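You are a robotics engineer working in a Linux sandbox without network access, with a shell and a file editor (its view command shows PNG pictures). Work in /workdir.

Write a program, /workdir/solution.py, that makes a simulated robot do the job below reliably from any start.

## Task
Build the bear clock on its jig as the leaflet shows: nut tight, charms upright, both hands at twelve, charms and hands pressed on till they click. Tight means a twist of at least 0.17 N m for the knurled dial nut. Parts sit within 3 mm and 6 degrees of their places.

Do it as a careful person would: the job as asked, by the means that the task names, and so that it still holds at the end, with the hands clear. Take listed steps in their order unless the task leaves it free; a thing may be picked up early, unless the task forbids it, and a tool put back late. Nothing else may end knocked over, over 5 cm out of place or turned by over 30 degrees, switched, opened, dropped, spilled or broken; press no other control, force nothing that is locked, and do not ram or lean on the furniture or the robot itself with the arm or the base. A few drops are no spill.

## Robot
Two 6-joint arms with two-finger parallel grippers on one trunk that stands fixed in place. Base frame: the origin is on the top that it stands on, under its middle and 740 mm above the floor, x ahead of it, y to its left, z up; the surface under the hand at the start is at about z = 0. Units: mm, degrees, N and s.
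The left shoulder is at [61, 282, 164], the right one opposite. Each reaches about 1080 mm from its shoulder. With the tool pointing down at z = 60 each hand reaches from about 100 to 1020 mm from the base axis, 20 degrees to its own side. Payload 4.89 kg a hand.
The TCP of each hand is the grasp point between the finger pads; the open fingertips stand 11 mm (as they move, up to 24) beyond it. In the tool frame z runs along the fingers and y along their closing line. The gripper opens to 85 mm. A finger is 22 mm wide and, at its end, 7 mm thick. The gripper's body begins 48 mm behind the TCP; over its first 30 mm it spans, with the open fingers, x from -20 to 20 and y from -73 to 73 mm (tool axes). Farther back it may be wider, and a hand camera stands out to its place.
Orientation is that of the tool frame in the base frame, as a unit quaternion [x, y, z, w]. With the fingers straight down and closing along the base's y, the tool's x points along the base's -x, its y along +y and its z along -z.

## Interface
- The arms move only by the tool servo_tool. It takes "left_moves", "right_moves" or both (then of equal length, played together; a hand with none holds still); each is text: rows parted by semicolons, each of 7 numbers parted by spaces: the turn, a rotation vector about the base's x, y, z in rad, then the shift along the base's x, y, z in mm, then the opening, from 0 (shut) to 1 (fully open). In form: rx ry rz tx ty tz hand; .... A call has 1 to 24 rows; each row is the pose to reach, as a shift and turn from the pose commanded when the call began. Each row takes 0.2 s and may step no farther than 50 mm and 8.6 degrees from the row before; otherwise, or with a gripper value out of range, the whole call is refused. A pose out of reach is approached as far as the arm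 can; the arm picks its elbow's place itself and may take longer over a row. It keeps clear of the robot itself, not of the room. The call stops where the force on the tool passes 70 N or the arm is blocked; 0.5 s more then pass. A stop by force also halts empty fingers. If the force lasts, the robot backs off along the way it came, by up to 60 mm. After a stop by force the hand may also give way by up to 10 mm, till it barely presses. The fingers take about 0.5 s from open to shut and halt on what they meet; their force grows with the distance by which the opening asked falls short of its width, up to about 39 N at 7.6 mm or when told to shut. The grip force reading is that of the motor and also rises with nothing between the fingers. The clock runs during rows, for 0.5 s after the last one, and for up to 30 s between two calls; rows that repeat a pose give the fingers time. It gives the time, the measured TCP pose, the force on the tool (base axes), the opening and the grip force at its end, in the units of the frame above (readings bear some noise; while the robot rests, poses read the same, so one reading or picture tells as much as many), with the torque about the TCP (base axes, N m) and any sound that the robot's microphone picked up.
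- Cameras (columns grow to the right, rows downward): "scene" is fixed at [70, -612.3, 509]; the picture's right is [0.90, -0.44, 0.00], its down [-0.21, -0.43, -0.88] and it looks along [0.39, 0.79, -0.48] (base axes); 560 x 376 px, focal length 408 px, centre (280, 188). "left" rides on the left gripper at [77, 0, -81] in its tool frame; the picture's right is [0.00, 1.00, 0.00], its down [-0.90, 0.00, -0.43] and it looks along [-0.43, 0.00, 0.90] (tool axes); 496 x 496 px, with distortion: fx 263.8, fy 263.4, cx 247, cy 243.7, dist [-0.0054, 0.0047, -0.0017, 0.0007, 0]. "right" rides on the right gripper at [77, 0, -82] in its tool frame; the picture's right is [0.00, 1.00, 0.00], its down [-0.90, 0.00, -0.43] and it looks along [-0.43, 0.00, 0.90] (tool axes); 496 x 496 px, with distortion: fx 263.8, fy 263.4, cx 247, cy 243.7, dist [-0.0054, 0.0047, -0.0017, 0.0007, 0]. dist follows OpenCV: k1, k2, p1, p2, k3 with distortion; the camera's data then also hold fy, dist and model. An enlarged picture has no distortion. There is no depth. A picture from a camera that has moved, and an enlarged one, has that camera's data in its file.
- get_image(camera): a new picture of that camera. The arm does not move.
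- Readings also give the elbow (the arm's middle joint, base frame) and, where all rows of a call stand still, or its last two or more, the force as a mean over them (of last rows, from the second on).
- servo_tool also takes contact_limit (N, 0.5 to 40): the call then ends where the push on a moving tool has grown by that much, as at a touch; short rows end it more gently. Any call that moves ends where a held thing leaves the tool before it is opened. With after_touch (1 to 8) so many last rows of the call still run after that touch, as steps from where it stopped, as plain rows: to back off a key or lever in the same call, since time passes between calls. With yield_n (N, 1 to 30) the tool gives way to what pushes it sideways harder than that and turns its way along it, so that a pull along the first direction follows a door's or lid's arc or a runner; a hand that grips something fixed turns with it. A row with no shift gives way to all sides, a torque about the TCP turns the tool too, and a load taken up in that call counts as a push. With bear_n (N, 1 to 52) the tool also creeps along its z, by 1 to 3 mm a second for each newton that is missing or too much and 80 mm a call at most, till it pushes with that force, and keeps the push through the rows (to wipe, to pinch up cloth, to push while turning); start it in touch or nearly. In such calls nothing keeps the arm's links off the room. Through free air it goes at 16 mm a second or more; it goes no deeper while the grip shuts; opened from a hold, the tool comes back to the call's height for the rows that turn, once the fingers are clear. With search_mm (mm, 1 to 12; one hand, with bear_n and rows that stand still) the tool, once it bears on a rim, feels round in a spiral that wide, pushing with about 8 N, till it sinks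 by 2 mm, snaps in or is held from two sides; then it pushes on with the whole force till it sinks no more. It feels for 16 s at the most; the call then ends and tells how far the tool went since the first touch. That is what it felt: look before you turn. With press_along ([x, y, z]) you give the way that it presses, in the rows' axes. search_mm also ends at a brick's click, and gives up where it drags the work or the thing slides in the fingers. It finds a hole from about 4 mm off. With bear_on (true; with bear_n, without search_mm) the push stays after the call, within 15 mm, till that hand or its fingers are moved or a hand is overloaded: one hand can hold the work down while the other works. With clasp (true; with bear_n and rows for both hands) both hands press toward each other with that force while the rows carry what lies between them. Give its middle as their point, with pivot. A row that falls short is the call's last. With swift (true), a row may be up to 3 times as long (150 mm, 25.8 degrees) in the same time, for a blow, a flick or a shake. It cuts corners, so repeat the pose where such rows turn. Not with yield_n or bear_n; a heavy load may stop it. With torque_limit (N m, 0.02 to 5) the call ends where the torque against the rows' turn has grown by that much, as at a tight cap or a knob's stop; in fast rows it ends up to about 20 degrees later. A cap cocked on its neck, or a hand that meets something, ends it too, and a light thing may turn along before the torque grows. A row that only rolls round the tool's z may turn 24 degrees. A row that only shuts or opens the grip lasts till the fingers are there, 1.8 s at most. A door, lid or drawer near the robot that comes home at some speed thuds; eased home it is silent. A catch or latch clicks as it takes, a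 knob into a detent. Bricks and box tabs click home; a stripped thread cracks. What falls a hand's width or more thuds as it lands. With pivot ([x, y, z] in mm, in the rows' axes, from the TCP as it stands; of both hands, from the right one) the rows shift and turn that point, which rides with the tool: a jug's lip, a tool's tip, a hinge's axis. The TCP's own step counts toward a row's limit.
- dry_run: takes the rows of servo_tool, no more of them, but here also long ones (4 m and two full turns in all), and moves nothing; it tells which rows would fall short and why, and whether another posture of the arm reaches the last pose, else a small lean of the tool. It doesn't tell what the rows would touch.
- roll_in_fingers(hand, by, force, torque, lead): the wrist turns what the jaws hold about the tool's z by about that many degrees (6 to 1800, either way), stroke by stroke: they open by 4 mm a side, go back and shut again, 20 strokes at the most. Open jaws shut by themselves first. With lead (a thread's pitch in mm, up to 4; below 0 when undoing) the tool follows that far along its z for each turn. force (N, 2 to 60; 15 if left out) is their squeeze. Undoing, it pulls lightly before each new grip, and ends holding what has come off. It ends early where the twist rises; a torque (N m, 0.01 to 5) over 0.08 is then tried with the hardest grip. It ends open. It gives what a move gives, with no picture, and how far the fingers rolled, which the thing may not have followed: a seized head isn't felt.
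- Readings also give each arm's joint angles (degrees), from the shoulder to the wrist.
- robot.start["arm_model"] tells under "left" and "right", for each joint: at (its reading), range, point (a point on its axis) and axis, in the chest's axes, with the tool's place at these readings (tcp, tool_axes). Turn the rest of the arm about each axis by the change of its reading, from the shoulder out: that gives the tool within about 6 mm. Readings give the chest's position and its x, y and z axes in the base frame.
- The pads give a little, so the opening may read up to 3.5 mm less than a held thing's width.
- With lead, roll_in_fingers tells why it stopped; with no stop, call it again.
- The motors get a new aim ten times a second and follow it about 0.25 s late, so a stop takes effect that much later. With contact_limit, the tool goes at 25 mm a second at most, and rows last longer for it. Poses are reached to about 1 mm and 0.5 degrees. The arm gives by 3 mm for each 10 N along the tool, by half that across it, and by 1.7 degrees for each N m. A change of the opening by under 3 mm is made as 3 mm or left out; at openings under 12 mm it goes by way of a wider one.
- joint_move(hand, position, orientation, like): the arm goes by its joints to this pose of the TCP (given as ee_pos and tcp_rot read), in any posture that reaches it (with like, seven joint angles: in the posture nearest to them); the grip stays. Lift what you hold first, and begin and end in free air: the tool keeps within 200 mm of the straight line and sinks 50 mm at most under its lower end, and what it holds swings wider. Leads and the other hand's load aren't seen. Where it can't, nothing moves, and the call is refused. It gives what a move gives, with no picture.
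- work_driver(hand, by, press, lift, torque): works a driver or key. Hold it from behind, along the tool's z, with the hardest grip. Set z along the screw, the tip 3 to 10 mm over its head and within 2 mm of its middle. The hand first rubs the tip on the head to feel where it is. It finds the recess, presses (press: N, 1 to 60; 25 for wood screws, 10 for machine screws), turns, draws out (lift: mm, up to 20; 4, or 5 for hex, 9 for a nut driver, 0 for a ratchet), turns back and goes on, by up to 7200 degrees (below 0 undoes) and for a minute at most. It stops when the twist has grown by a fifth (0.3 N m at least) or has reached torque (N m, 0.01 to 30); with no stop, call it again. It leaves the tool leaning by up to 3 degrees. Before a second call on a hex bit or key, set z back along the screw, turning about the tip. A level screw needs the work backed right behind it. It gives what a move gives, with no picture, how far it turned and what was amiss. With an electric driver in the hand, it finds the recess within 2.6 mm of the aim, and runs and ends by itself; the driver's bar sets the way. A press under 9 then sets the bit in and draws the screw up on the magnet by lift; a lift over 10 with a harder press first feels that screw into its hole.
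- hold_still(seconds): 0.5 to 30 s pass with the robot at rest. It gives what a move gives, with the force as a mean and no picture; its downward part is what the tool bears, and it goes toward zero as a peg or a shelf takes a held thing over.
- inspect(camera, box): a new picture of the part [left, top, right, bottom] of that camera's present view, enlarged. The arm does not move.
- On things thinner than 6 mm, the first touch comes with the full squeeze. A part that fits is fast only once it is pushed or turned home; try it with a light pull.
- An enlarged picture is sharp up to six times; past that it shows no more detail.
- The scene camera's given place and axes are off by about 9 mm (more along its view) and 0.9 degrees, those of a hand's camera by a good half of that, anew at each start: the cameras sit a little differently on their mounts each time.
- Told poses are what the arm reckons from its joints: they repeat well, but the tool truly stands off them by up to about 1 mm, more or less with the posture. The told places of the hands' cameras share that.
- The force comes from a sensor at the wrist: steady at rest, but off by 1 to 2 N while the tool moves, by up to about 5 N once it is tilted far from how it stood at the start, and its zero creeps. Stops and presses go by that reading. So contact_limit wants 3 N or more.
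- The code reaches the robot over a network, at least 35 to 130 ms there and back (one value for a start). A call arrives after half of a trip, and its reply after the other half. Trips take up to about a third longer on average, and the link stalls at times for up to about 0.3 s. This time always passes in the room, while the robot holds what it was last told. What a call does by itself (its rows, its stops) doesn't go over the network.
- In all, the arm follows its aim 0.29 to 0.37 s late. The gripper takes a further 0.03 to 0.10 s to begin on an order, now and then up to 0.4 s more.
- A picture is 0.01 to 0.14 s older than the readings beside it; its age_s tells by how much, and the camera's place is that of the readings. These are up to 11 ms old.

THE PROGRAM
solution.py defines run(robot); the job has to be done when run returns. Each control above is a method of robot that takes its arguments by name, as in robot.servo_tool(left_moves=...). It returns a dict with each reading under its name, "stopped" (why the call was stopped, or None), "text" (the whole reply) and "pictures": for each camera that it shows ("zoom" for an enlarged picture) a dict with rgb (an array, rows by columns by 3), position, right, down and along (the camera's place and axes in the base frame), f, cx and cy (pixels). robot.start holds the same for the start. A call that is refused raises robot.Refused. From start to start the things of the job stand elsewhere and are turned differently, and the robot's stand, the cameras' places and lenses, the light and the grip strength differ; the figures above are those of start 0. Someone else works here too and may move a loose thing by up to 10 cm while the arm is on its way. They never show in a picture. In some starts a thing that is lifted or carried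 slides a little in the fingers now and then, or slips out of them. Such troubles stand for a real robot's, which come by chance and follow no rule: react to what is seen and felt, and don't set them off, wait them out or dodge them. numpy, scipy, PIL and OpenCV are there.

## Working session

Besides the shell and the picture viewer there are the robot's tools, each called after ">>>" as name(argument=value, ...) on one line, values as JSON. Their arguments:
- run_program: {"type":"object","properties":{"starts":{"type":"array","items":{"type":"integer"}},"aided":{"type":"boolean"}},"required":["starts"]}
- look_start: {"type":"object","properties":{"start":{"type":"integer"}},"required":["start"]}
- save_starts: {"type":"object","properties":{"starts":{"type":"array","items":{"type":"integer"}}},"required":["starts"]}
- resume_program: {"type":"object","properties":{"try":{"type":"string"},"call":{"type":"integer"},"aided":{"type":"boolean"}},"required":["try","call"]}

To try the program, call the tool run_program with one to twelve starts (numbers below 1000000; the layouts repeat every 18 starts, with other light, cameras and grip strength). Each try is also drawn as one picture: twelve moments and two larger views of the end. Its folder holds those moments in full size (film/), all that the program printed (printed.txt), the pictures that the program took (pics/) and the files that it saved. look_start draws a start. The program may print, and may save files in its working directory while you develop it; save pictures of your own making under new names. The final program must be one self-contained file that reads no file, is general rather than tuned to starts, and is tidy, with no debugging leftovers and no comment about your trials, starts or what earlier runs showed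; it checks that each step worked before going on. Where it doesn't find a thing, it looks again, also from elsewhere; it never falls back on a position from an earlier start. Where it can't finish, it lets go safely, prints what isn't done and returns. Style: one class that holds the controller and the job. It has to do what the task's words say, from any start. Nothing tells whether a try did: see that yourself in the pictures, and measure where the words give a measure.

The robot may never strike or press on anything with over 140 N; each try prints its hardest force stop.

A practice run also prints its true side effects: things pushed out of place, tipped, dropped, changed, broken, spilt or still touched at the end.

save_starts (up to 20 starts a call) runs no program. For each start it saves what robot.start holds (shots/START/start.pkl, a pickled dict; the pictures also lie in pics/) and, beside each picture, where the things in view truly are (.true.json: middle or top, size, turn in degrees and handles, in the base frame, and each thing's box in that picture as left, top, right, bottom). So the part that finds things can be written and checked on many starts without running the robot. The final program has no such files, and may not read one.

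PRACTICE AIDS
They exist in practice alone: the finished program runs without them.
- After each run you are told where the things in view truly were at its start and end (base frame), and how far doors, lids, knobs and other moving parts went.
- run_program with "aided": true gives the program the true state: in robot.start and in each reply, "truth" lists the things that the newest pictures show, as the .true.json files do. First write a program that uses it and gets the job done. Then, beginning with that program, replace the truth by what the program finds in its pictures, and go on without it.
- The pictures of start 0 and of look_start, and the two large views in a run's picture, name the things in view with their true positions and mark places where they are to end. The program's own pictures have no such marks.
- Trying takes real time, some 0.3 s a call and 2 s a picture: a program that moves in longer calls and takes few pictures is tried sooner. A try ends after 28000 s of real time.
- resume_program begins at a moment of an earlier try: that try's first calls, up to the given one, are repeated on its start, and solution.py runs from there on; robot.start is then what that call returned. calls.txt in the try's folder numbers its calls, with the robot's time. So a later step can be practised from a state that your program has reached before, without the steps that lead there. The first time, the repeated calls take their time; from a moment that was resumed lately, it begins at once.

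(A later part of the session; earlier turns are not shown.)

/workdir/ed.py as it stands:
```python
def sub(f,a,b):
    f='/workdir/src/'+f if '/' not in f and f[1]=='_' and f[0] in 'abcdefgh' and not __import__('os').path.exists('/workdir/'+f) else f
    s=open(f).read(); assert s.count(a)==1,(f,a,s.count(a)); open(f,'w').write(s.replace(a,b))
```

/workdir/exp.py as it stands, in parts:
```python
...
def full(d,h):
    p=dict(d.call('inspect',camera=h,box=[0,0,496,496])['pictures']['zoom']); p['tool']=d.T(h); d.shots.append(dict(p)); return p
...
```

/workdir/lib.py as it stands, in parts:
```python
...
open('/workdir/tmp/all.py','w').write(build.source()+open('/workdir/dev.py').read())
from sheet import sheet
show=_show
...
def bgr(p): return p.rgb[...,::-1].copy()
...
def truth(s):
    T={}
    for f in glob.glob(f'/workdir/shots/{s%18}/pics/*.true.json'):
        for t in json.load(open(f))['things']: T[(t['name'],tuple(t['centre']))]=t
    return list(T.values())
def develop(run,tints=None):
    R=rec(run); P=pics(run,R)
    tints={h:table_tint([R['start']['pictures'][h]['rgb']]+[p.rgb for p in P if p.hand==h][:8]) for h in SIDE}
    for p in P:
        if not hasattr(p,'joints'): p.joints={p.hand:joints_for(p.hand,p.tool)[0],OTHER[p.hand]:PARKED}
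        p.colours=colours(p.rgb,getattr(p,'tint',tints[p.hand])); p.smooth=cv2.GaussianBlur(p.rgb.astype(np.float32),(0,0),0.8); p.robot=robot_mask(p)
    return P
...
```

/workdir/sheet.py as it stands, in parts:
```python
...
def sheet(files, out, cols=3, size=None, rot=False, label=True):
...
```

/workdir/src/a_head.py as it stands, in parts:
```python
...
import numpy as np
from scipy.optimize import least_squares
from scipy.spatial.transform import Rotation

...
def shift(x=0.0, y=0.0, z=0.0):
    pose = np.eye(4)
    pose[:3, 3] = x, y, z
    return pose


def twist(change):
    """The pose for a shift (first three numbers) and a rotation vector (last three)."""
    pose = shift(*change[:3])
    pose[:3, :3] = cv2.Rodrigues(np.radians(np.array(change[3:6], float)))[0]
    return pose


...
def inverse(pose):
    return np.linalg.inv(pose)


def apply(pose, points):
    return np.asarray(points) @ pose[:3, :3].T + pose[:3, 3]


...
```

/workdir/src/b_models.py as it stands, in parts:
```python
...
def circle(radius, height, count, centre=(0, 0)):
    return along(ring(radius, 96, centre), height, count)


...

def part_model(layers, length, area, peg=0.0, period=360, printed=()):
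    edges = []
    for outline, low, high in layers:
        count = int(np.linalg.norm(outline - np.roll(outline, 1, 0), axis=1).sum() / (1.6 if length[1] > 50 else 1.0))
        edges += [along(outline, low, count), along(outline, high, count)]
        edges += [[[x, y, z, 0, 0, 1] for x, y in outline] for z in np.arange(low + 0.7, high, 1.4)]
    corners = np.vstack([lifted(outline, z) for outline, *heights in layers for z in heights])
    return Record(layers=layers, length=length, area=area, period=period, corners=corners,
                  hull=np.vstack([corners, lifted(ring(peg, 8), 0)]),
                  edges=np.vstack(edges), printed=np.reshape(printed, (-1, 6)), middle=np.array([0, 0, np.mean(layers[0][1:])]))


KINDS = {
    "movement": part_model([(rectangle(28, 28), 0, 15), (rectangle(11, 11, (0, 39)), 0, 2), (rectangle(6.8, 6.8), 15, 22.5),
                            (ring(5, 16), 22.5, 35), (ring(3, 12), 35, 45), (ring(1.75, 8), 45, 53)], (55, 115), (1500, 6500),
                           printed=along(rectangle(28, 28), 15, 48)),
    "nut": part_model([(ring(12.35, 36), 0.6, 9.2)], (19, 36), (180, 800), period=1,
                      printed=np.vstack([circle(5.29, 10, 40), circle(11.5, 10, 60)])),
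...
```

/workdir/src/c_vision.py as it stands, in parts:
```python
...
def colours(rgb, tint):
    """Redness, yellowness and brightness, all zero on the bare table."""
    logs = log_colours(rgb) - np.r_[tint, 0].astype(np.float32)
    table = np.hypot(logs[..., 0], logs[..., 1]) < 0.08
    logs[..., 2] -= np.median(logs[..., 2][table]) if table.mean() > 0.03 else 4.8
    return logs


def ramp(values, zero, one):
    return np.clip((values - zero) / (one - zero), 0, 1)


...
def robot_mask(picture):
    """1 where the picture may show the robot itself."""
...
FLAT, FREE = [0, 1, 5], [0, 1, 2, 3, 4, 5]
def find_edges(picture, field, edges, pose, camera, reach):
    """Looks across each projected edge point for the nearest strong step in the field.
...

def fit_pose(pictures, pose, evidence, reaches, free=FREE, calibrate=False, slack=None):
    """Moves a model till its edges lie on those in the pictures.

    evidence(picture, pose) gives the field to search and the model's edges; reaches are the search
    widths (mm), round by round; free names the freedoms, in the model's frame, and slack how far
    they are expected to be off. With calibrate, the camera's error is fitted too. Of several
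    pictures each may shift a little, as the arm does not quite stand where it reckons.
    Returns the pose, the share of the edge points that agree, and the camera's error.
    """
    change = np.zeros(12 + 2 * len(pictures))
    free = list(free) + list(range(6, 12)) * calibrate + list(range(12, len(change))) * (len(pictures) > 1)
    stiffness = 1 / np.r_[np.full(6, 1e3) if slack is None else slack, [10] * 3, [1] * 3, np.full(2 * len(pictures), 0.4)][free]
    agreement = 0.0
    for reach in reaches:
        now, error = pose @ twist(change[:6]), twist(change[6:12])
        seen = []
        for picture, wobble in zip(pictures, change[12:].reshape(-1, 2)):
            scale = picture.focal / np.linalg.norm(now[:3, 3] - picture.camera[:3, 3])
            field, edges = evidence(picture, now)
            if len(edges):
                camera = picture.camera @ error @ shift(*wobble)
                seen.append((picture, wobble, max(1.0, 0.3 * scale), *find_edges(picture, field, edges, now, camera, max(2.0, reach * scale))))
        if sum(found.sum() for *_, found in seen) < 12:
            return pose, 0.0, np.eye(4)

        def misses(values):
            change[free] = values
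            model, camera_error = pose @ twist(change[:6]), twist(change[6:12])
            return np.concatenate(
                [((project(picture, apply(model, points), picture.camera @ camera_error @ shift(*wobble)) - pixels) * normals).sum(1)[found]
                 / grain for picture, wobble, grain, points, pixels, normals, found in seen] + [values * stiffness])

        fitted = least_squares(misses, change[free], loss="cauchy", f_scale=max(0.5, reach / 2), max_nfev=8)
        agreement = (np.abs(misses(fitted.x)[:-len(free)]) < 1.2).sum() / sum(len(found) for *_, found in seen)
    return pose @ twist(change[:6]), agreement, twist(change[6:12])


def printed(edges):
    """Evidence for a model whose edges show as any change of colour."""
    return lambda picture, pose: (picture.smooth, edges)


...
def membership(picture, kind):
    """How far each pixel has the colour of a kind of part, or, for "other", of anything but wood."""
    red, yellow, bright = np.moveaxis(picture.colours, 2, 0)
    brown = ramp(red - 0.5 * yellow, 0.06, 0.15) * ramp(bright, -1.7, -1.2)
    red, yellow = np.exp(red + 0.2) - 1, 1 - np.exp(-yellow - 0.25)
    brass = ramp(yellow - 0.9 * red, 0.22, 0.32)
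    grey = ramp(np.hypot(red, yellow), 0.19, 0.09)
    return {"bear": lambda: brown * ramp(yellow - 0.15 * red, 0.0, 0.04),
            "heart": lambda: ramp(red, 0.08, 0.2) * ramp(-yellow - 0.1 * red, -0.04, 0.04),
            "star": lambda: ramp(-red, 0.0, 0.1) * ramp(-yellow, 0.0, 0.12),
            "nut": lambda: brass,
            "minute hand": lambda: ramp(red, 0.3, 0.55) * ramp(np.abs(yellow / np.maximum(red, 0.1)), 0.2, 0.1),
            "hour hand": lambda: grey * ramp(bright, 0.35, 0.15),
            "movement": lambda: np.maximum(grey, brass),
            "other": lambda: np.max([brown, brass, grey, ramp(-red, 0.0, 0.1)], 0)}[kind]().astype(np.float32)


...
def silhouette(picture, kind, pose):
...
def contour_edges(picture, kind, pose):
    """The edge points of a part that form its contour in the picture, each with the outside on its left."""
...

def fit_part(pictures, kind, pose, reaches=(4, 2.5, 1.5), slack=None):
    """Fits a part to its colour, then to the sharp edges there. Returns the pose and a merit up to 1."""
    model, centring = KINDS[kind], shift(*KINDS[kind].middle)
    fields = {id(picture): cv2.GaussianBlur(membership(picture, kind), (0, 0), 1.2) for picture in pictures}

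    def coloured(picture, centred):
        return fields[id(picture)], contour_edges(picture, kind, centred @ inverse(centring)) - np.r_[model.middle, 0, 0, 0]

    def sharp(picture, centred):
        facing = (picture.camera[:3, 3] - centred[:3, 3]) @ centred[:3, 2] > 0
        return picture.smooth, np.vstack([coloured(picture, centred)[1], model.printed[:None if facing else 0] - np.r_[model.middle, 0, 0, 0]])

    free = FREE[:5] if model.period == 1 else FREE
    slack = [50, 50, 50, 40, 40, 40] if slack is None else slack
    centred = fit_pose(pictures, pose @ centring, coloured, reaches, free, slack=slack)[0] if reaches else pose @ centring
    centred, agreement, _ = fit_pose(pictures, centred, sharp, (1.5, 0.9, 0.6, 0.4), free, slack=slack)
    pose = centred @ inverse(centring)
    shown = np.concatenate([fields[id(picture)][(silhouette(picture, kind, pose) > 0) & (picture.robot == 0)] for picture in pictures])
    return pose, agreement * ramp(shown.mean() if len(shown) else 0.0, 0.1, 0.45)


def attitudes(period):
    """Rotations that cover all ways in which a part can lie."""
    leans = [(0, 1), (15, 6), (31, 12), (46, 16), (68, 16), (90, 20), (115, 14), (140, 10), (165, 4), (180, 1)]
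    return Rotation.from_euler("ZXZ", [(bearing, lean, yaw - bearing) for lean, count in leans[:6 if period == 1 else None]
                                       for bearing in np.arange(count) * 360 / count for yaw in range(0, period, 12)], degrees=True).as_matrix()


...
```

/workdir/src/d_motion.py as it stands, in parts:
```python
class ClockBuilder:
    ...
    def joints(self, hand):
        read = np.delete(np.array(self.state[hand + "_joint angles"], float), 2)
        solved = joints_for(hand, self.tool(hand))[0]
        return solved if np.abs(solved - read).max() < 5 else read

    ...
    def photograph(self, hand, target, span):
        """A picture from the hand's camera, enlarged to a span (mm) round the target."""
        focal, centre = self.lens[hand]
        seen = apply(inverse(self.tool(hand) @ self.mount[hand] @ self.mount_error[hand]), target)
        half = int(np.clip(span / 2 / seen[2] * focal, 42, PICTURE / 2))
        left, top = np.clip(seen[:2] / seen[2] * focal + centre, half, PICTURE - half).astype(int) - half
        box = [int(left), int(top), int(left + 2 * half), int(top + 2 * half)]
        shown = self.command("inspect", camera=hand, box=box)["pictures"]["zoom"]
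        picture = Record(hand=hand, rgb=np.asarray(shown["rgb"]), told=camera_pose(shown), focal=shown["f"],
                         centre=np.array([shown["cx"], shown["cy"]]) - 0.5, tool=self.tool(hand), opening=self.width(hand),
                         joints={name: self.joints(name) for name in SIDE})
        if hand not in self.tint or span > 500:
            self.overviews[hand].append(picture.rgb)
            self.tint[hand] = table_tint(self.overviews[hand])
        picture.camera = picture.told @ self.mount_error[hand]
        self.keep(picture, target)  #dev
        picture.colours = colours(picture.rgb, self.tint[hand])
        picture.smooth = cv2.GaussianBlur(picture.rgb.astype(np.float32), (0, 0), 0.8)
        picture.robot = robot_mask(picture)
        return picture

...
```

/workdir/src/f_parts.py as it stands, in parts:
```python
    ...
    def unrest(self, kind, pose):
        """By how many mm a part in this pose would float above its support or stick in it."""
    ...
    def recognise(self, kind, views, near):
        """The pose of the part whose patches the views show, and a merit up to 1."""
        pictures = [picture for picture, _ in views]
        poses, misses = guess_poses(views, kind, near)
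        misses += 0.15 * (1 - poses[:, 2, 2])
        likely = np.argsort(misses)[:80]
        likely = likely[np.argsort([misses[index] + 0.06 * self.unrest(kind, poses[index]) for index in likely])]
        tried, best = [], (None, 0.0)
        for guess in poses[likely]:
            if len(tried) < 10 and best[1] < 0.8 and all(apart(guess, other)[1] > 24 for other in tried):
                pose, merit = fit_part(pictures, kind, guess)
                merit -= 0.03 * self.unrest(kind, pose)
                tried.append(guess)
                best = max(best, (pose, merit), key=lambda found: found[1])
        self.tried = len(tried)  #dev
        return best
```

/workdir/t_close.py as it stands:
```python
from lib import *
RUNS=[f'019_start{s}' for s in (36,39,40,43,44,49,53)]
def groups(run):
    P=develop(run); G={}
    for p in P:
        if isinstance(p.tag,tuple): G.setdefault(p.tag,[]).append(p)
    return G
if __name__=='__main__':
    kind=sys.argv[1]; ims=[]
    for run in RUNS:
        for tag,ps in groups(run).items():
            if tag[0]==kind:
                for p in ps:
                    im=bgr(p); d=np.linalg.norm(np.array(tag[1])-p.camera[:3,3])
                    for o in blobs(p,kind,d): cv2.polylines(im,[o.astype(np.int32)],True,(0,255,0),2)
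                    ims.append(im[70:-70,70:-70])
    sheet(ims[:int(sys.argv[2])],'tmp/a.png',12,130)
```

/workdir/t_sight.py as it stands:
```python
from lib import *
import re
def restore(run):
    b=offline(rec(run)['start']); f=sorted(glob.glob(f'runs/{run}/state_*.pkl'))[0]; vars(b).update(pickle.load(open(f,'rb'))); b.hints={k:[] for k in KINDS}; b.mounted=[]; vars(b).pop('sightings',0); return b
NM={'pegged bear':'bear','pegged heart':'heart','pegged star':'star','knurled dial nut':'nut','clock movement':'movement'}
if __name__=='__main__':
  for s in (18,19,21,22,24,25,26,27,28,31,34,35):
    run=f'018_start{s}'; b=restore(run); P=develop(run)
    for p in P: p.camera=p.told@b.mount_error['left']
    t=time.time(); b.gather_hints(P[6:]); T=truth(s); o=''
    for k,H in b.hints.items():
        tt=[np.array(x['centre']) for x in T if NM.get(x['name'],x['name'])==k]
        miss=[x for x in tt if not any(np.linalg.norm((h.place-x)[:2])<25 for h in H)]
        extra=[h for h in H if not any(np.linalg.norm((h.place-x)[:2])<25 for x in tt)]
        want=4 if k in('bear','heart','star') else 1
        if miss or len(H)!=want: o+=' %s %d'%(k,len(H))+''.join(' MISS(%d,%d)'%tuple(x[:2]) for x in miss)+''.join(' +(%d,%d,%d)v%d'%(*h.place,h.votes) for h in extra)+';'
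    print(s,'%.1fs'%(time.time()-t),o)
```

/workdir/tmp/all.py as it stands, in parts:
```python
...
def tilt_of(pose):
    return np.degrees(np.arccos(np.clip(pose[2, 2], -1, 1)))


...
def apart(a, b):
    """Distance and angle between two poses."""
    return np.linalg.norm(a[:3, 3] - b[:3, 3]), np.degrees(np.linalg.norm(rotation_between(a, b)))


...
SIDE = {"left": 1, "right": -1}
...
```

View /workdir/tmp/a.png

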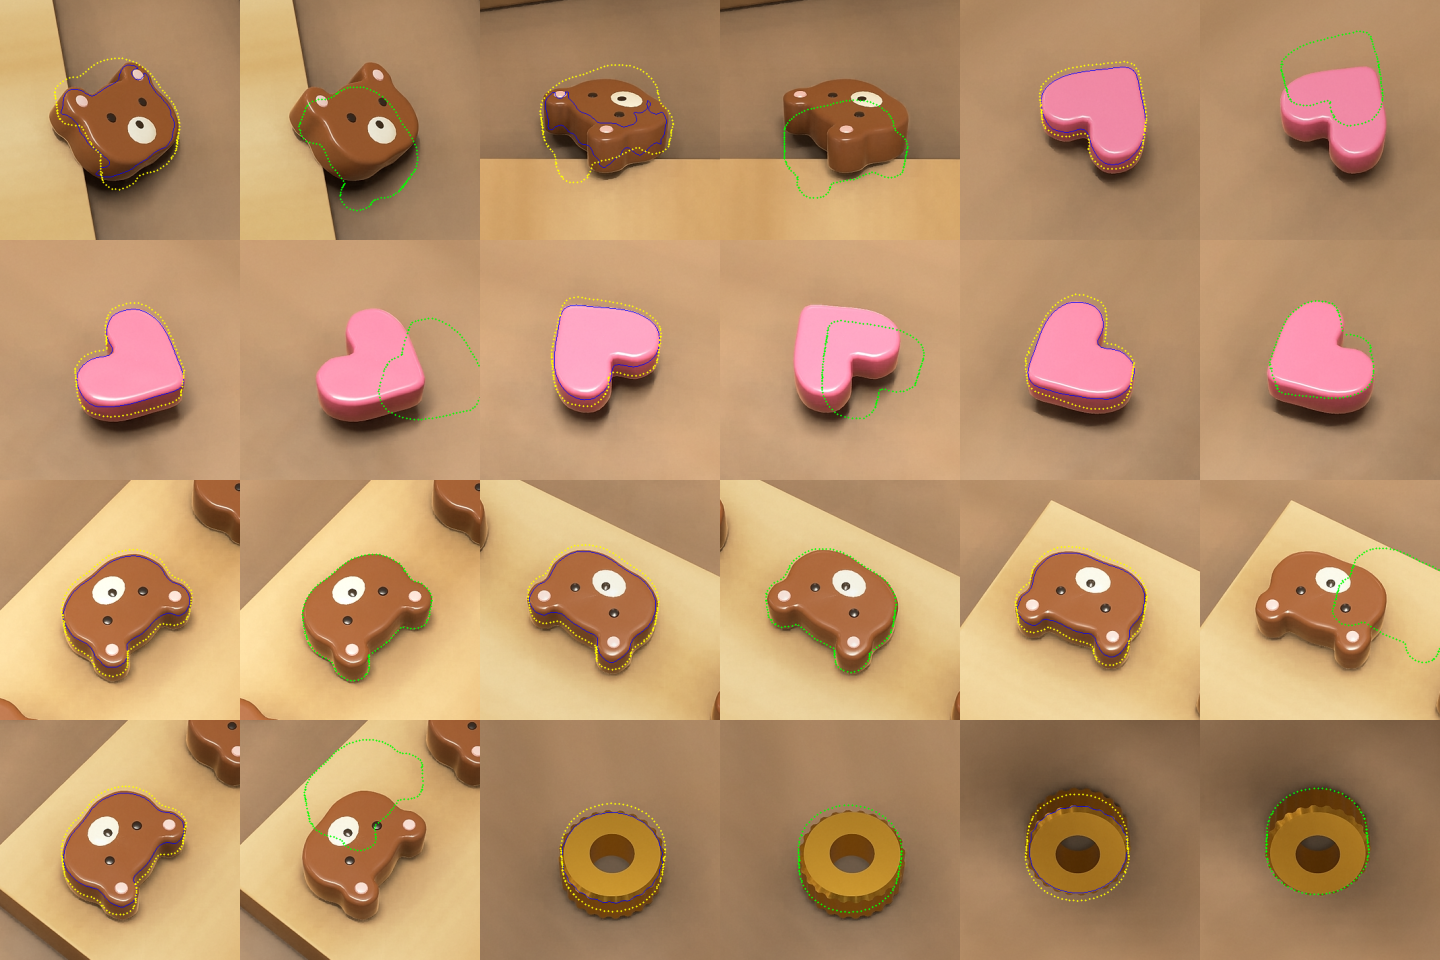

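```bash
cd /workdir && export OMP_NUM_THREADS=1 && python3 - <<'E'
s=open('src/c_vision.py').read()
a=s.index('def fit_pose('); b=s.index('def printed(')
new='''def fit_pose(pictures, pose, evidence, reaches, free=FREE, calibrate=False, slack=None):
    """Moves a model till its edges lie on those in the pictures.

    evidence(picture, pose) gives the field to search and the model's edges; reaches are the search
    widths (mm), round by round; free names the freedoms, in the model's frame, and slack how far
    they are expected to be off. With calibrate, the camera's error is fitted too. Of several
    pictures each may shift a little, as the arm does not quite stand where it reckons.
    Returns the pose, the share of the edge points that agree, and the camera's error.
    """
    change = np.zeros(12 + 2 * len(pictures))
    free = list(free) + list(range(6, 12)) * calibrate + list(range(12, len(change))) * (len(pictures) > 1)
    stiffness = np.r_[np.full(6, 1e3) if slack is None else slack, [10] * 3, [1] * 3, np.full(2 * len(pictures), 0.25)][free] ** -2.0

    def camera_of(index):
        return pictures[index].camera @ twist(change[6:12]) @ shift(*change[12 + 2 * index:14 + 2 * index])

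    def misses(index, grain, points, pixels, normals):
        """How far points miss their edges, and how that changes with each freedom."""
        picture, model, camera = pictures[index], pose @ twist(change[:6]), camera_of(index)
        seen = apply(inverse(camera) @ model, points)
        flat = seen[:, :2] / seen[:, 2:]
        pull = np.c_[normals, -(normals * flat).sum(1)] * picture.focal / seen[:, 2:]
        push = pull @ camera[:3, :3].T @ model[:3, :3]
        slopes = np.zeros((len(points), len(change)))
        slopes[:, :12] = np.c_[push, np.radians(np.cross(points, push)), -pull, -np.radians(np.cross(seen, pull))]
        slopes[:, 12 + 2 * index:14 + 2 * index] = -pull[:, :2]
        return np.c_[slopes[:, free], ((flat * picture.focal + picture.centre - pixels) * normals).sum(1)] / grain

    agreement = 0.0
    for reach in reaches:
        now, matches, count = pose @ twist(change[:6]), [], 0
        for index, picture in enumerate(pictures):
            scale = picture.focal / np.linalg.norm(now[:3, 3] - picture.camera[:3, 3])
            field, edges = evidence(picture, now)
            if len(edges):
                *match, found = find_edges(picture, field, edges, now, camera_of(index), max(2.0, reach * scale))
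                matches.append((index, max(1.0, 0.3 * scale), *(part[found] for part in match)))
                count += len(found)
        if sum(len(match[2]) for match in matches) < 12:
            return pose, 0.0, np.eye(4)
        for softness in (2.0, 1.4, 1.0, 1.0, 1.0):
            table = np.vstack([misses(*match) for match in matches])
            slopes, miss = table[:, :-1], table[:, -1]
            weighted = slopes.T / (1 + (miss / (softness * max(0.5, reach / 2))) ** 2)
            change[free] -= np.linalg.solve(weighted @ slopes + np.diag(stiffness), weighted @ miss + stiffness * change[free])
        agreement = (np.abs(miss) < 1.2).sum() / count
    return pose @ twist(change[:6]), agreement, twist(change[6:12])


'''
open('src/c_vision.py','w').write(s[:a]+new+s[b:])
from ed import sub
sub('/workdir/src/a_head.py','from scipy.optimize import least_squares\n','')
E
sed -i 's/^from sheet import sheet/from sheet import sheet\nfrom scipy.optimize import least_squares/' lib.py
time python3 t_fit.py nut,bear,heart,star,"hour hand","minute hand"
cat > t_hue2.py <<'E'
from t_fit import *
ims=[]
for run in RUNS:
    G=groups(run)
    for want in ('bear','heart','star','nut'):
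        for (kind,at),ps in G.items():
            if kind==want and at[2]<15:
                p=ps[0]; c=p.colours[70:-70,70:-70]
                ims+=[bgr(p)[70:-70,70:-70]]+[cv2.applyColorMap(np.clip(128+c[...,k]*200,0,255).astype(np.uint8),cv2.COLORMAP_TURBO) for k in (0,1)]
                break
sheet(ims,'tmp/b.png',12,125)
E
python3 t_hue2.py
```

```text
nut 0.4s 0.36!(23/0) 0.66 0.34!(23/0) 0.38!(35/0) 0.72 0.40!(34/0) 0.69
bear 0.4s 0.80 0.61 0.84 0.43!(159/0) 0.39!(163/0) 0.74!(138/43) 0.00? 0.80 0.74 0.84 0.32!(29/0) 0.00? 0.03? 0.81 0.78 0.79? 0.83 0.83 0.83 0.88 0.84 0.16? 0.00? 0.81 0.80 0.83 0.85 0.85 0.52 0.81
heart 0.4s 0.81 0.81 0.47!(29/0) 0.51!(32/0) 0.81 0.75!(142/39) 0.72 0.74 0.81 0.82? 0.76? 0.85 0.76 0.83 0.30? 0.38? 0.81 0.83 0.34!(23/0) 0.73!(137/45) 0.83 0.84 0.82 0.38!(23/0) 0.79 0.78 0.70
star 0.4s 0.77 0.79 0.83 0.81!(148/32) 0.77 0.71 0.75 0.70 0.76? 0.79 0.77 0.80 0.76? 0.82 0.79 0.75? 0.79!(179/0) 0.79 0.76 0.79 0.66 0.83 0.80 0.84 0.57 0.84 0.79 0.79
hour hand 0.4s 0.93 0.53!(119/0) 0.26!(96/0) 0.91 0.93 0.58!(171/0)
minute hand 0.3s 0.77? 0.85? 0.85 0.85 0.86? 0.73? 0.81?
real	0m30.009s
user	0m50.113s
sys	0m1.838s
```

View /workdir/tmp/b.png

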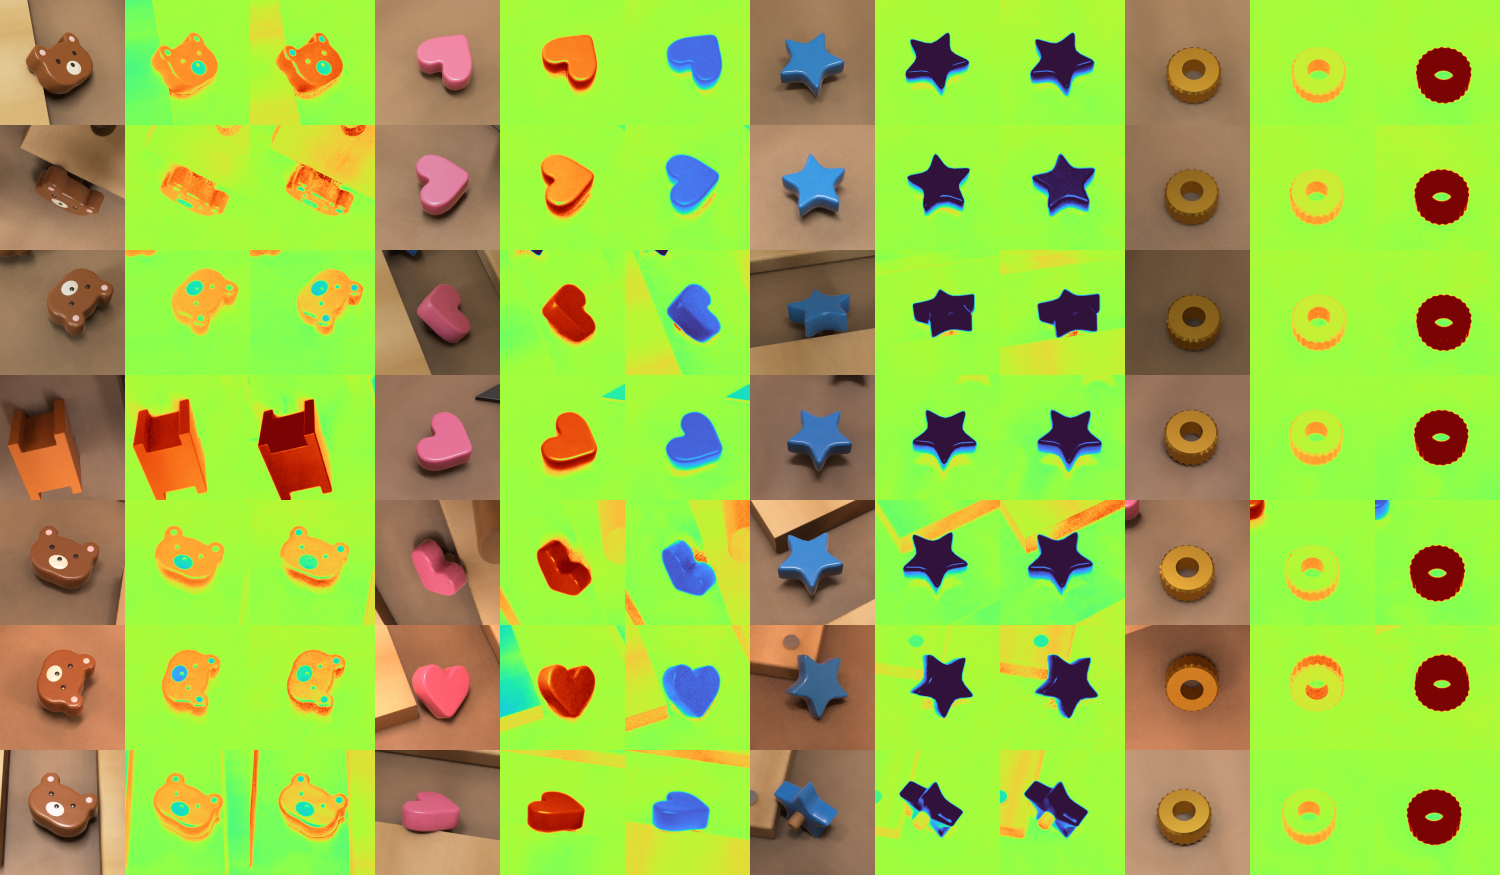

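```bash
cd /workdir && export OMP_NUM_THREADS=1 && python3 - <<'E'
from ed import sub
f='/workdir/src/c_vision.py'
sub(f,'''    red, yellow = np.exp(red + 0.2) - 1, 1 - np.exp(-yellow - 0.25)
    brass = ramp(yellow - 0.9 * red, 0.22, 0.32)
''','''    shaded_brass = ramp(yellow - 1.2 * red, 0.25, 0.4)
    shaded_pink = ramp(red - 2 * yellow, 0.35, 0.6) * ramp(red, 0.9, 0.7) * ramp(red, 0.1, 0.2)
    red, yellow = np.exp(red + 0.2) - 1, 1 - np.exp(-yellow - 0.25)
    brass = np.maximum(ramp(yellow - 0.9 * red, 0.22, 0.32), shaded_brass)
''')
sub(f,'''"heart": lambda: ramp(red, 0.08, 0.2) * ramp(-yellow - 0.1 * red, -0.04, 0.04),''','''"heart": lambda: np.maximum(ramp(red, 0.08, 0.2) * ramp(-yellow - 0.1 * red, -0.04, 0.04), shaded_pink),''')
a=open(f).read(); i=a.index('def fit_part('); j=a.index('def attitudes(')
a=a[:i]+'''def fit_part(pictures, kind, pose, reaches=(4, 2.5, 1.5), slack=(50, 50, 50, 8, 8, 40)):
    """Fits a part to its colour, then to the sharp edges there. Returns the pose and a merit up to 1."""
    model, centring = KINDS[kind], shift(*KINDS[kind].middle)
    for picture in pictures:
        if kind not in picture.fields:
            picture.fields[kind] = cv2.GaussianBlur(membership(picture, kind), (0, 0), 1.2)

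    def coloured(picture, centred):
        return picture.fields[kind], contour_edges(picture, kind, centred @ inverse(centring)) - np.r_[model.middle, 0, 0, 0]

    def sharp(picture, centred):
        facing = (picture.camera[:3, 3] - centred[:3, 3]) @ centred[:3, 2] > 0
        return picture.smooth, np.vstack([coloured(picture, centred)[1], (model.front if facing else model.back) - np.r_[model.middle, 0, 0, 0]])

    free, slack = FREE[:5] if model.period == 1 else FREE, np.array(slack, float)
    centred = pose @ centring
    if reaches:
        centred = fit_pose(pictures, centred, coloured, reaches, free, slack=slack / [1, 1, 1, 20, 20, 1])[0]
    centred, agreement, _ = fit_pose(pictures, centred, sharp, (2.0, 1.5, 0.9, 0.6, 0.4), free, slack=slack)
    pose = centred @ inverse(centring)
    shown = np.concatenate([picture.fields[kind][(silhouette(picture, kind, pose) > 0) & (picture.robot == 0)] for picture in pictures])
    return pose, agreement * ramp(shown.mean() if len(shown) else 0.0, 0.1, 0.45)


'''+a[j:]
open(f,'w').write(a)
f='/workdir/src/b_models.py'
sub(f,'period=360, printed=()):','period=360, front=(), back=()):')
sub(f,'''edges=np.vstack(edges), printed=np.reshape(printed, (-1, 6)), middle=np.array([0, 0, np.mean(layers[0][1:])]))''',
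'''edges=np.vstack(edges), middle=np.array([0, 0, np.mean(layers[0][1:])]),
                  front=np.reshape(front, (-1, 6)), back=circle(peg, 0, 40) if peg else np.reshape(back, (-1, 6)))''')
a=open(f).read().replace('printed=','front='); open(f,'w').write(a)
sub('/workdir/src/d_motion.py','joints={name: self.joints(name) for name in SIDE})','joints={name: self.joints(name) for name in SIDE}, fields={})')
sub('/workdir/lib.py',"p.robot=robot_mask(p)","p.robot=robot_mask(p); p.fields={}")
f='/workdir/src/f_parts.py'
a=open(f).read(); i=a.index('        misses += 0.15')
a=a[:i]+'''        likely = np.argsort(misses + 0.15 * (1 - poses[:, 2, 2]))[:120]
        likely = likely[np.argsort([misses[index] + 0.06 * self.unrest(kind, poses[index]) for index in likely])]
        upright = np.argsort(misses + 100 * (poses[:, 2, 2] < 0.99))[:4 if KINDS[kind].period > 1 else 1]
        tried, best = [], (None, 0.0)
        for guess in poses[np.r_[upright, likely]]:
            if len(tried) < 16 and best[1] < 0.75 and all(apart(guess, other)[1] > 20 for other in tried):
                pose, merit = fit_part(pictures, kind, guess)
                merit -= 0.03 * self.unrest(kind, pose) + 0.1 * (tilt_of(pose) > 110)
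                tried.append(guess)
                best = max(best, (pose, merit), key=lambda found: found[1])
        self.tried = len(tried)  #dev
        return best
'''
open(f,'w').write(a)
E
time python3 t_fit.py nut,bear,heart,star,"hour hand","minute hand"; python3 t_sight.py
```

```text
nut 0.6s 0.72 0.68 0.74 0.69 0.74 0.74 0.70
bear 0.4s 0.79 0.82 0.82 0.72 0.74 0.68 0.00? 0.80 0.75 0.84 0.75 0.00? 0.00? 0.81 0.78 0.79? 0.83 0.82 0.83 0.88 0.82 0.18? 0.09? 0.83 0.80 0.82 0.86 0.84 0.78 0.78
heart 0.4s 0.82 0.83 0.81 0.84 0.71 0.72 0.68 0.73 0.81 0.78? 0.74? 0.85 0.76 0.88 0.80? 0.85? 0.80 0.82 0.75 0.74 0.81 0.83 0.84 0.75 0.78 0.79 0.69
star 0.3s 0.75 0.77 0.82 0.79 0.76 0.73 0.74 0.68 0.73? 0.79 0.78 0.78 0.76? 0.80 0.76 0.73? 0.75 0.80 0.74 0.75 0.70 0.82 0.80 0.80 0.54 0.85 0.77 0.78
hour hand 0.2s 0.93 0.93 0.95 0.90 0.93 0.89
minute hand 0.3s 0.79? 0.85? 0.85 0.84 0.87? 0.71? 0.82?
18 0.5s  nut 4 +(437,257,10)v3 +(322,-206,10)v1 +(270,-220,10)v1; bear 4 MISS(265,8) MISS(255,-47) +(303,-270,9)v2 +(225,-276,10)v1;
19 0.4s  nut 4 +(492,269,10)v2 +(340,-217,10)v1 +(294,-188,9)v1; bear 5 MISS(230,13) +(304,-270,10)v2 +(225,-275,12)v1;
21 0.4s  nut 4 +(265,-4,10)v3 +(469,52,10)v1 +(310,-383,10)v1; bear 6 MISS(96,96) +(200,387,10)v1 +(305,-383,10)v3 +(228,-374,12)v1;
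22 0.4s  nut 3 +(264,212,10)v2 +(173,345,10)v1; bear 5 MISS(230,57) +(304,-169,10)v2 +(227,-173,10)v1; hour hand 2 +(400,-250,10)v1;
24 0.3s  nut 5 +(430,840,10)v1 +(371,659,10)v1 +(353,565,10)v2 +(427,339,10)v1; bear 5 +(251,269,10)v1;
25 0.4s  nut 4 +(441,675,12)v1 +(456,428,10)v2 +(351,548,10)v1; bear 6 +(179,463,21)v2 +(252,178,10)v1 +(174,166,10)v1;
26 0.4s  nut 4 +(543,137,10)v1 +(539,32,10)v1 +(500,315,10)v1; bear 5 MISS(170,197) +(304,-169,10)v2 +(227,-172,10)v1; heart 3 MISS(86,-42);
27 0.3s  nut 4 +(509,76,10)v1 +(133,-108,10)v1 +(459,284,10)v1; bear 3 MISS(230,169) MISS(147,101) MISS(89,-8) +(306,-181,9)v2 +(230,-175,10)v1; hour hand 2 +(403,-252,10)v1;
28 0.4s  nut 4 +(476,105,10)v1 +(492,220,10)v1 +(492,291,10)v1; bear 5 MISS(230,57) +(301,-183,10)v2 +(227,-177,10)v1;
31 0.4s  nut 3 +(503,92,10)v1 +(421,240,10)v2; bear 6 +(305,-169,10)v2 +(227,-173,10)v1;
34 0.3s  nut 5 +(511,30,9)v1 +(526,304,10)v1 +(473,-189,10)v2 +(180,132,10)v1; bear 3 MISS(230,69) MISS(230,13) MISS(230,-43) +(304,-268,12)v2 +(227,-274,10)v1; hour hand 2 +(400,-351,10)v1;
35 0.3s  nut 3 +(515,38,10)v1 +(269,-88,10)v2; bear 5 MISS(230,113) +(303,-172,10)v2 +(226,-174,10)v1;
real	0m25.077s
user	0m45.925s
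sys	0m1.849s
```

View /workdir/tmp/a.png

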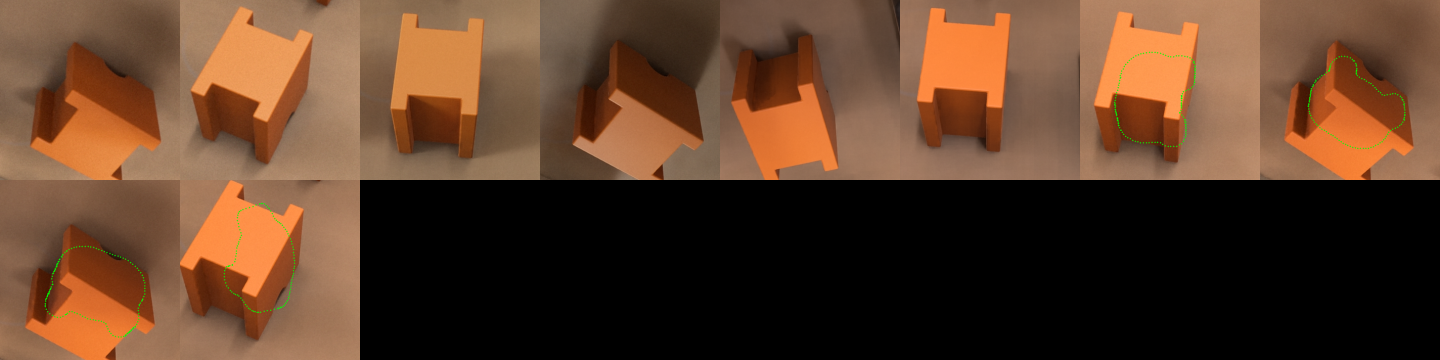

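```bash
cd /workdir && export OMP_NUM_THREADS=1 && python3 - <<'E'
from ed import sub
sub('/workdir/src/c_vision.py','shaded_brass = ramp(yellow - 1.2 * red, 0.25, 0.4)','shaded_brass = ramp(yellow - 1.2 * np.abs(red), 0.25, 0.4)')
E
python3 t_sight.py | cut -c1-150 | head -4
python3 - <<'E'
import sys; sys.path.insert(0,'/workdir')
from lib import *
for s in range(18):
    T=truth(s); o=[]
    for t in T:
        if t['name'] in ('clock movement',) or 'dial' in t['name'] and 'nut' not in t['name'] or 'jig' in t['name'] or 'hand' in t['name']:
            o.append('%s(%d,%d,%d y%d t%d)'%(t['name'][-8:],*t['centre'],t.get('turn',t.get('yaw',0)),t['tilt']))
    print(s,' '.join(sorted(set(o))))
print(T[0])
E
grep -rh "stopped" runs/01[0-5]*/printed.txt runs/00*/printed.txt 2>/dev/null | cut -c1-220 | sort | uniq | head -20
```

```text
18 0.4s  bear 4 MISS(265,8) MISS(255,-47) +(303,-270,9)v2 +(225,-276,10)v1;
19 0.4s  bear 5 MISS(230,13) +(304,-270,10)v2 +(225,-275,12)v1;
21 0.4s  nut 2 +(310,-383,10)v1; bear 6 MISS(96,96) +(200,387,10)v1 +(305,-383,10)v3 +(228,-374,12)v1;
22 0.4s  bear 5 MISS(230,57) +(304,-169,10)v2 +(227,-173,10)v1; hour hand 2 +(400,-250,10)v1;
0 ear dial(260,584,65 y-55 t0) movement(503,72,27 y-174 t0) our hand(641,-63,5 y-159 t0)
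1 ear dial(269,533,65 y-85 t0) movement(576,-38,27 y-69 t0) our hand(476,27,5 y43 t0)
2 ear dial(340,636,65 y-106 t0) movement(440,178,27 y161 t0) our hand(463,29,5 y-69 t0)
3 ear dial(496,447,5 y141 t0) movement(582,-278,27 y148 t0) our hand(490,-53,5 y38 t0)
4 ear dial(232,639,65 y-90 t0) movement(537,124,27 y107 t0) our hand(441,41,5 y-80 t0) ute hand(444,-89,6 y-32 t0)
5 ear dial(382,505,65 y-89 t0) movement(476,118,27 y98 t0) our hand(378,-22,5 y-81 t0) ute hand(547,-61,6 y-142 t0)
6 ear dial(320,1053,65 y-80 t0) movement(449,711,27 y-132 t0) our hand(507,527,5 y-77 t0)
7 ear dial(149,1027,65 y-65 t0) movement(270,241,27 y-91 t0) ute hand(499,330,6 y132 t0)
8 ear dial(277,615,46 y-83 t20) movement(450,169,27 y-87 t0) our hand(451,23,5 y-79 t0)
9 ear dial(246,606,65 y-78 t0) movement(508,372,27 y-9 t0) our hand(432,92,5 y57 t0)
10 ear dial(350,692,65 y-119 t0) movement(557,54,27 y-30 t0) our hand(440,18,5 y68 t0)
11 ear dial(391,641,65 y-101 t0) movement(517,313,27 y-115 t0) our hand(462,17,5 y-78 t0)
12 ear dial(313,624,65 y-59 t0) movement(488,357,27 y-62 t0) our hand(424,28,5 y-89 t0)
13 ear dial(304,652,65 y-109 t0) movement(494,425,27 y66 t0) our hand(427,-8,5 y-115 t0)
14 ear dial(268,540,65 y-114 t0) movement(568,-173,27 y-172 t0) our hand(554,-48,5 y-91 t0)
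15 ear dial(212,562,65 y-107 t0) movement(453,411,27 y-16 t0) our hand(483,6,5 y-82 t0)
16 ear dial(404,558,65 y-84 t0) movement(434,63,27 y160 t0) our hand(580,9,5 y-64 t0) ute hand(473,-112,6 y-45 t0)
17 ear dial(306,594,65 y-124 t0) movement(480,359,27 y-103 t0) our hand(436,127,5 y-116 t0)
{'name': 'clock movement', 'centre': [480.0, 359.0, 27.0], 'size': [56.0, 78.0, 53.0], 'yaw': -103.0, 'tilt': 0, 'foot_top_z': [0.0, 53.0], 'box': [59, 106, 108, 171]}
 t 6.6 p [494.4, 682.0, 345.2] F [0.4, 0.1, 0.2] M [-0.01, 0.09, -0.01] w 0.0 g 28.2 dt 4.3 stopped in row 14 (left hand): the arm was blocked (forearm on something outside); the commanded pose is now the measured one ["
DRY [   0. -100.   30.] ['stopped', 'text', 'right hand would fall short', 'pictures'] right hand would fall short: row 2 (row 2: the arm would meet the robot's body; short by 32.0 mm and 0.0 degrees; no clear posture re
DRY [ 60. 100.  30.] ['stopped', 'text', 'every row is in reach', 'pictures'] every row is in reach 0.2
DRY [100.   0.  30.] ['stopped', 'text', 'every row is in reach', 'pictures'] every row is in reach 0.2
DRY [130.   0.  30.] ['stopped', 'text', 'every row is in reach', 'pictures'] every row is in reach 0.5
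DRY [230. 420.  90.] ['stopped', 'text', 'left hand would fall short', 'pictures'] left hand would fall short: row 1, 2 (row 1: the arm would meet the robot's body; short by 24.0 mm and 0.0 degrees; no clear posture reac
DRY [260. 420.  90.] ['stopped', 'text', 'left hand would fall short', 'pictures'] left hand would fall short: row 2 (row 2: the arm would meet the robot's body; short by 171.0 mm and 0.0 degrees; another posture of the 
DRY [290. 420.  90.] ['stopped', 'text', 'every row is in reach', 'pictures'] every row is in reach 0.2
DRY [330. 420.  90.] ['stopped', 'text', 'every row is in reach', 'pictures'] every row is in reach 0.6
DRY [60.  0. 30.] ['stopped', 'text', 'right hand would fall short', 'pictures'] right hand would fall short: row 2 (row 2: the arm would meet the robot's body; short by 45.0 mm and 0.0 degrees; no clear posture reaches 
dict_keys(['stopped', 'text', 'clock', 'left_ee_pos', 'left_tcp_rot', 'left_ft_force', 'left_torque', 'left_gripper_width', 'left_grip_force', 'left_joint angles', 'left_elbow', 'right_ee_pos', 'right_tcp_rot', 'right_ft
stopped stopped in row 10 (left hand): the force on the tool changed by as much as was asked; the commanded pose now lies on the row's line, as far along as the tool got
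stopped stopped in row 11 (left hand): the force on the tool changed by as much as was asked; the commanded pose now lies on the row's line, as far along as the tool got
stopped stopped in row 13 (left hand): the force on the tool changed by as much as was asked; the commanded pose now lies on the row's line, as far along as the tool got
stopped stopped in row 14 (left hand): the arm was blocked (forearm on something outside); the commanded pose is now the measured one
stopped stopped in row 15 (left hand): the force on the tool passed its limit at 70 N (the readings are from after the stop); the commanded pose is now the measured one
stopped stopped in row 8 (left hand): the force on the tool changed by as much as was asked; the commanded pose now lies on the row's line, as far along as the tool got
stopped stopped in row 9 (left hand): the force on the tool changed by as much as was asked; the commanded pose now lies on the row's line, as far along as the tool got
touch 0 t 45.7 p [480.1, 530.0, 23.8] F [-0.2, -0.6, 1.2] M [0.07, -0.05, 0.01] w 0.0 g 29.4 dt 2.4 stopped in row 9 (left hand): the force on the tool changed by as much as was asked; the commanded pose now lies on the 
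touch 15 t 51.3 p [479.6, 530.2, 23.9] F [-0.2, -0.6, 1.5] M [0.09, -0.03, 0.02] w 14.8 g 0.0 dt 1.2 stopped in row 8 (left hand): the force on the tool changed by as much as was asked; the commanded pose now lies on the
```

```bash
cd /workdir && ls runs | tr '\n' ' '; cat exp.py; sed -n 1,200p runs/014*/printed.txt 2>/dev/null | cut -c1-260 | head -40
```

```text
002_start1 003_start12 004_start12 005_start12 006_start12 007_start12 007_start3 007_start6 007_start8 007_start9 008_start12 009_start12 010_start12 011_start12 012_start12 013_start12 014_start12 015_start12 016_start0 016_start1 016_start11 016_start14 016_start15 016_start17 016_start2 016_start3 016_start5 016_start6 016_start7 016_start8 017_start1 018_start18 018_start19 018_start21 018_start22 018_start24 018_start25 018_start26 018_start27 018_start28 018_start31 018_start34 018_start35 019_start36 019_start39 019_start40 019_start43 019_start44 019_start49 019_start53 import sys; sys.path.insert(0,'/workdir')
from core0 import *
from vis0 import *
np.set_printoptions(precision=2,suppress=True,linewidth=150)
DL=twist(np.array([-5.52,2.82,-2.94,0.043,0.308,-0.332]))
def dial_model():
    l=[circ((0,0,0),108,60,155,385),circ((0,0,0),108,10,72,108)]
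    for k in range(12):
        a=np.radians(30*k); l.append(circ((86*np.sin(a),86*np.cos(a),0),(5,4,3)[k%3],12))
    for s in(-1,1): l+=[circ((s*76.4,87.1,0),27,16,90-s*45-85,90-s*45+85),circ((s*80.2,91.5,0),13.5,16),circ((s*34.4,22,0),5.9,10)]
    return cat(l)
def fit_dial(p,M0,ranges):
    P,T=dial_model(); prep(p)
    def fun(x,p):
        M=M0@twist(x); return P@M[:3,:3].T+M[:3,3],T@M[:3,:3].T,DL
    return M0@twist(fit(fun,np.zeros(6),[p],ranges,verbose=False))
def full(d,h):
    p=dict(d.call('inspect',camera=h,box=[0,0,496,496])['pictures']['zoom']); p['tool']=d.T(h); d.shots.append(dict(p)); return p
def scene(d,box=[225,165,325,232]): d.shots.append(d.call('inspect',camera='scene',box=box)['pictures']['zoom'])
def show(M): return M[:3,3],Rot.from_matrix(M[:3,:3]).as_euler('zxy',degrees=True)
```

```bash
cd /workdir && for r in 012 013 014 015; do ls runs/${r}_start12 | tr '\n' ' '; echo; cut -c1-230 runs/${r}_start12/printed.txt | head -30; done; cat runs/015_start12/log.txt 2>/dev/null | cut -c1-230 | head -50
```

```text
calls.txt film film.png log.txt pics printed.txt shots.pkl solution.py 
calls.txt film film.png log.txt pics printed.txt shots.pkl solution.py 
calls.txt film film.png log.txt pics printed.txt shots.pkl solution.py 
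calls.txt film film.png log.txt pics printed.txt shots.pkl solution.py 
dial (array([304.07, 357.98,  71.4 ]), array([-88.32,  -0.1 ,   0.04]))
dial (array([304.5 , 357.8 ,  71.56]), array([-88.3 ,  -0.05,  -0.01]))
dial (array([304.23, 357.82,  71.13]), array([-88.3 ,  -0.03,   0.07]))
hour t 369.1 p [402.3, 26.5, 25.6] F [1.0, 0.7, 1.1] M [-0.12, 0.13, 0.01] w 16.0 g 39.4 [] []
touch t 378.1 p [304.4, 358.1, 117.5] F [0.7, 1.0, 2.2] M [-0.06, 0.08, 0.02] w 16.0 g 40.0 ["stopped in row 7 (left hand): the force on the tool changed by as much as was asked; the commanded pose now lies on the row's line, as f
press t 382.6 p [304.3, 358.8, 108.7] F [1.2, 0.9, 1.8] M [-0.01, 0.14, 0.02] w 16.0 g 39.7 ['heard: snap', "stopped in row 17 (left hand): the force on the tool changed by as much as was asked; the commanded pose now lies on the 
```

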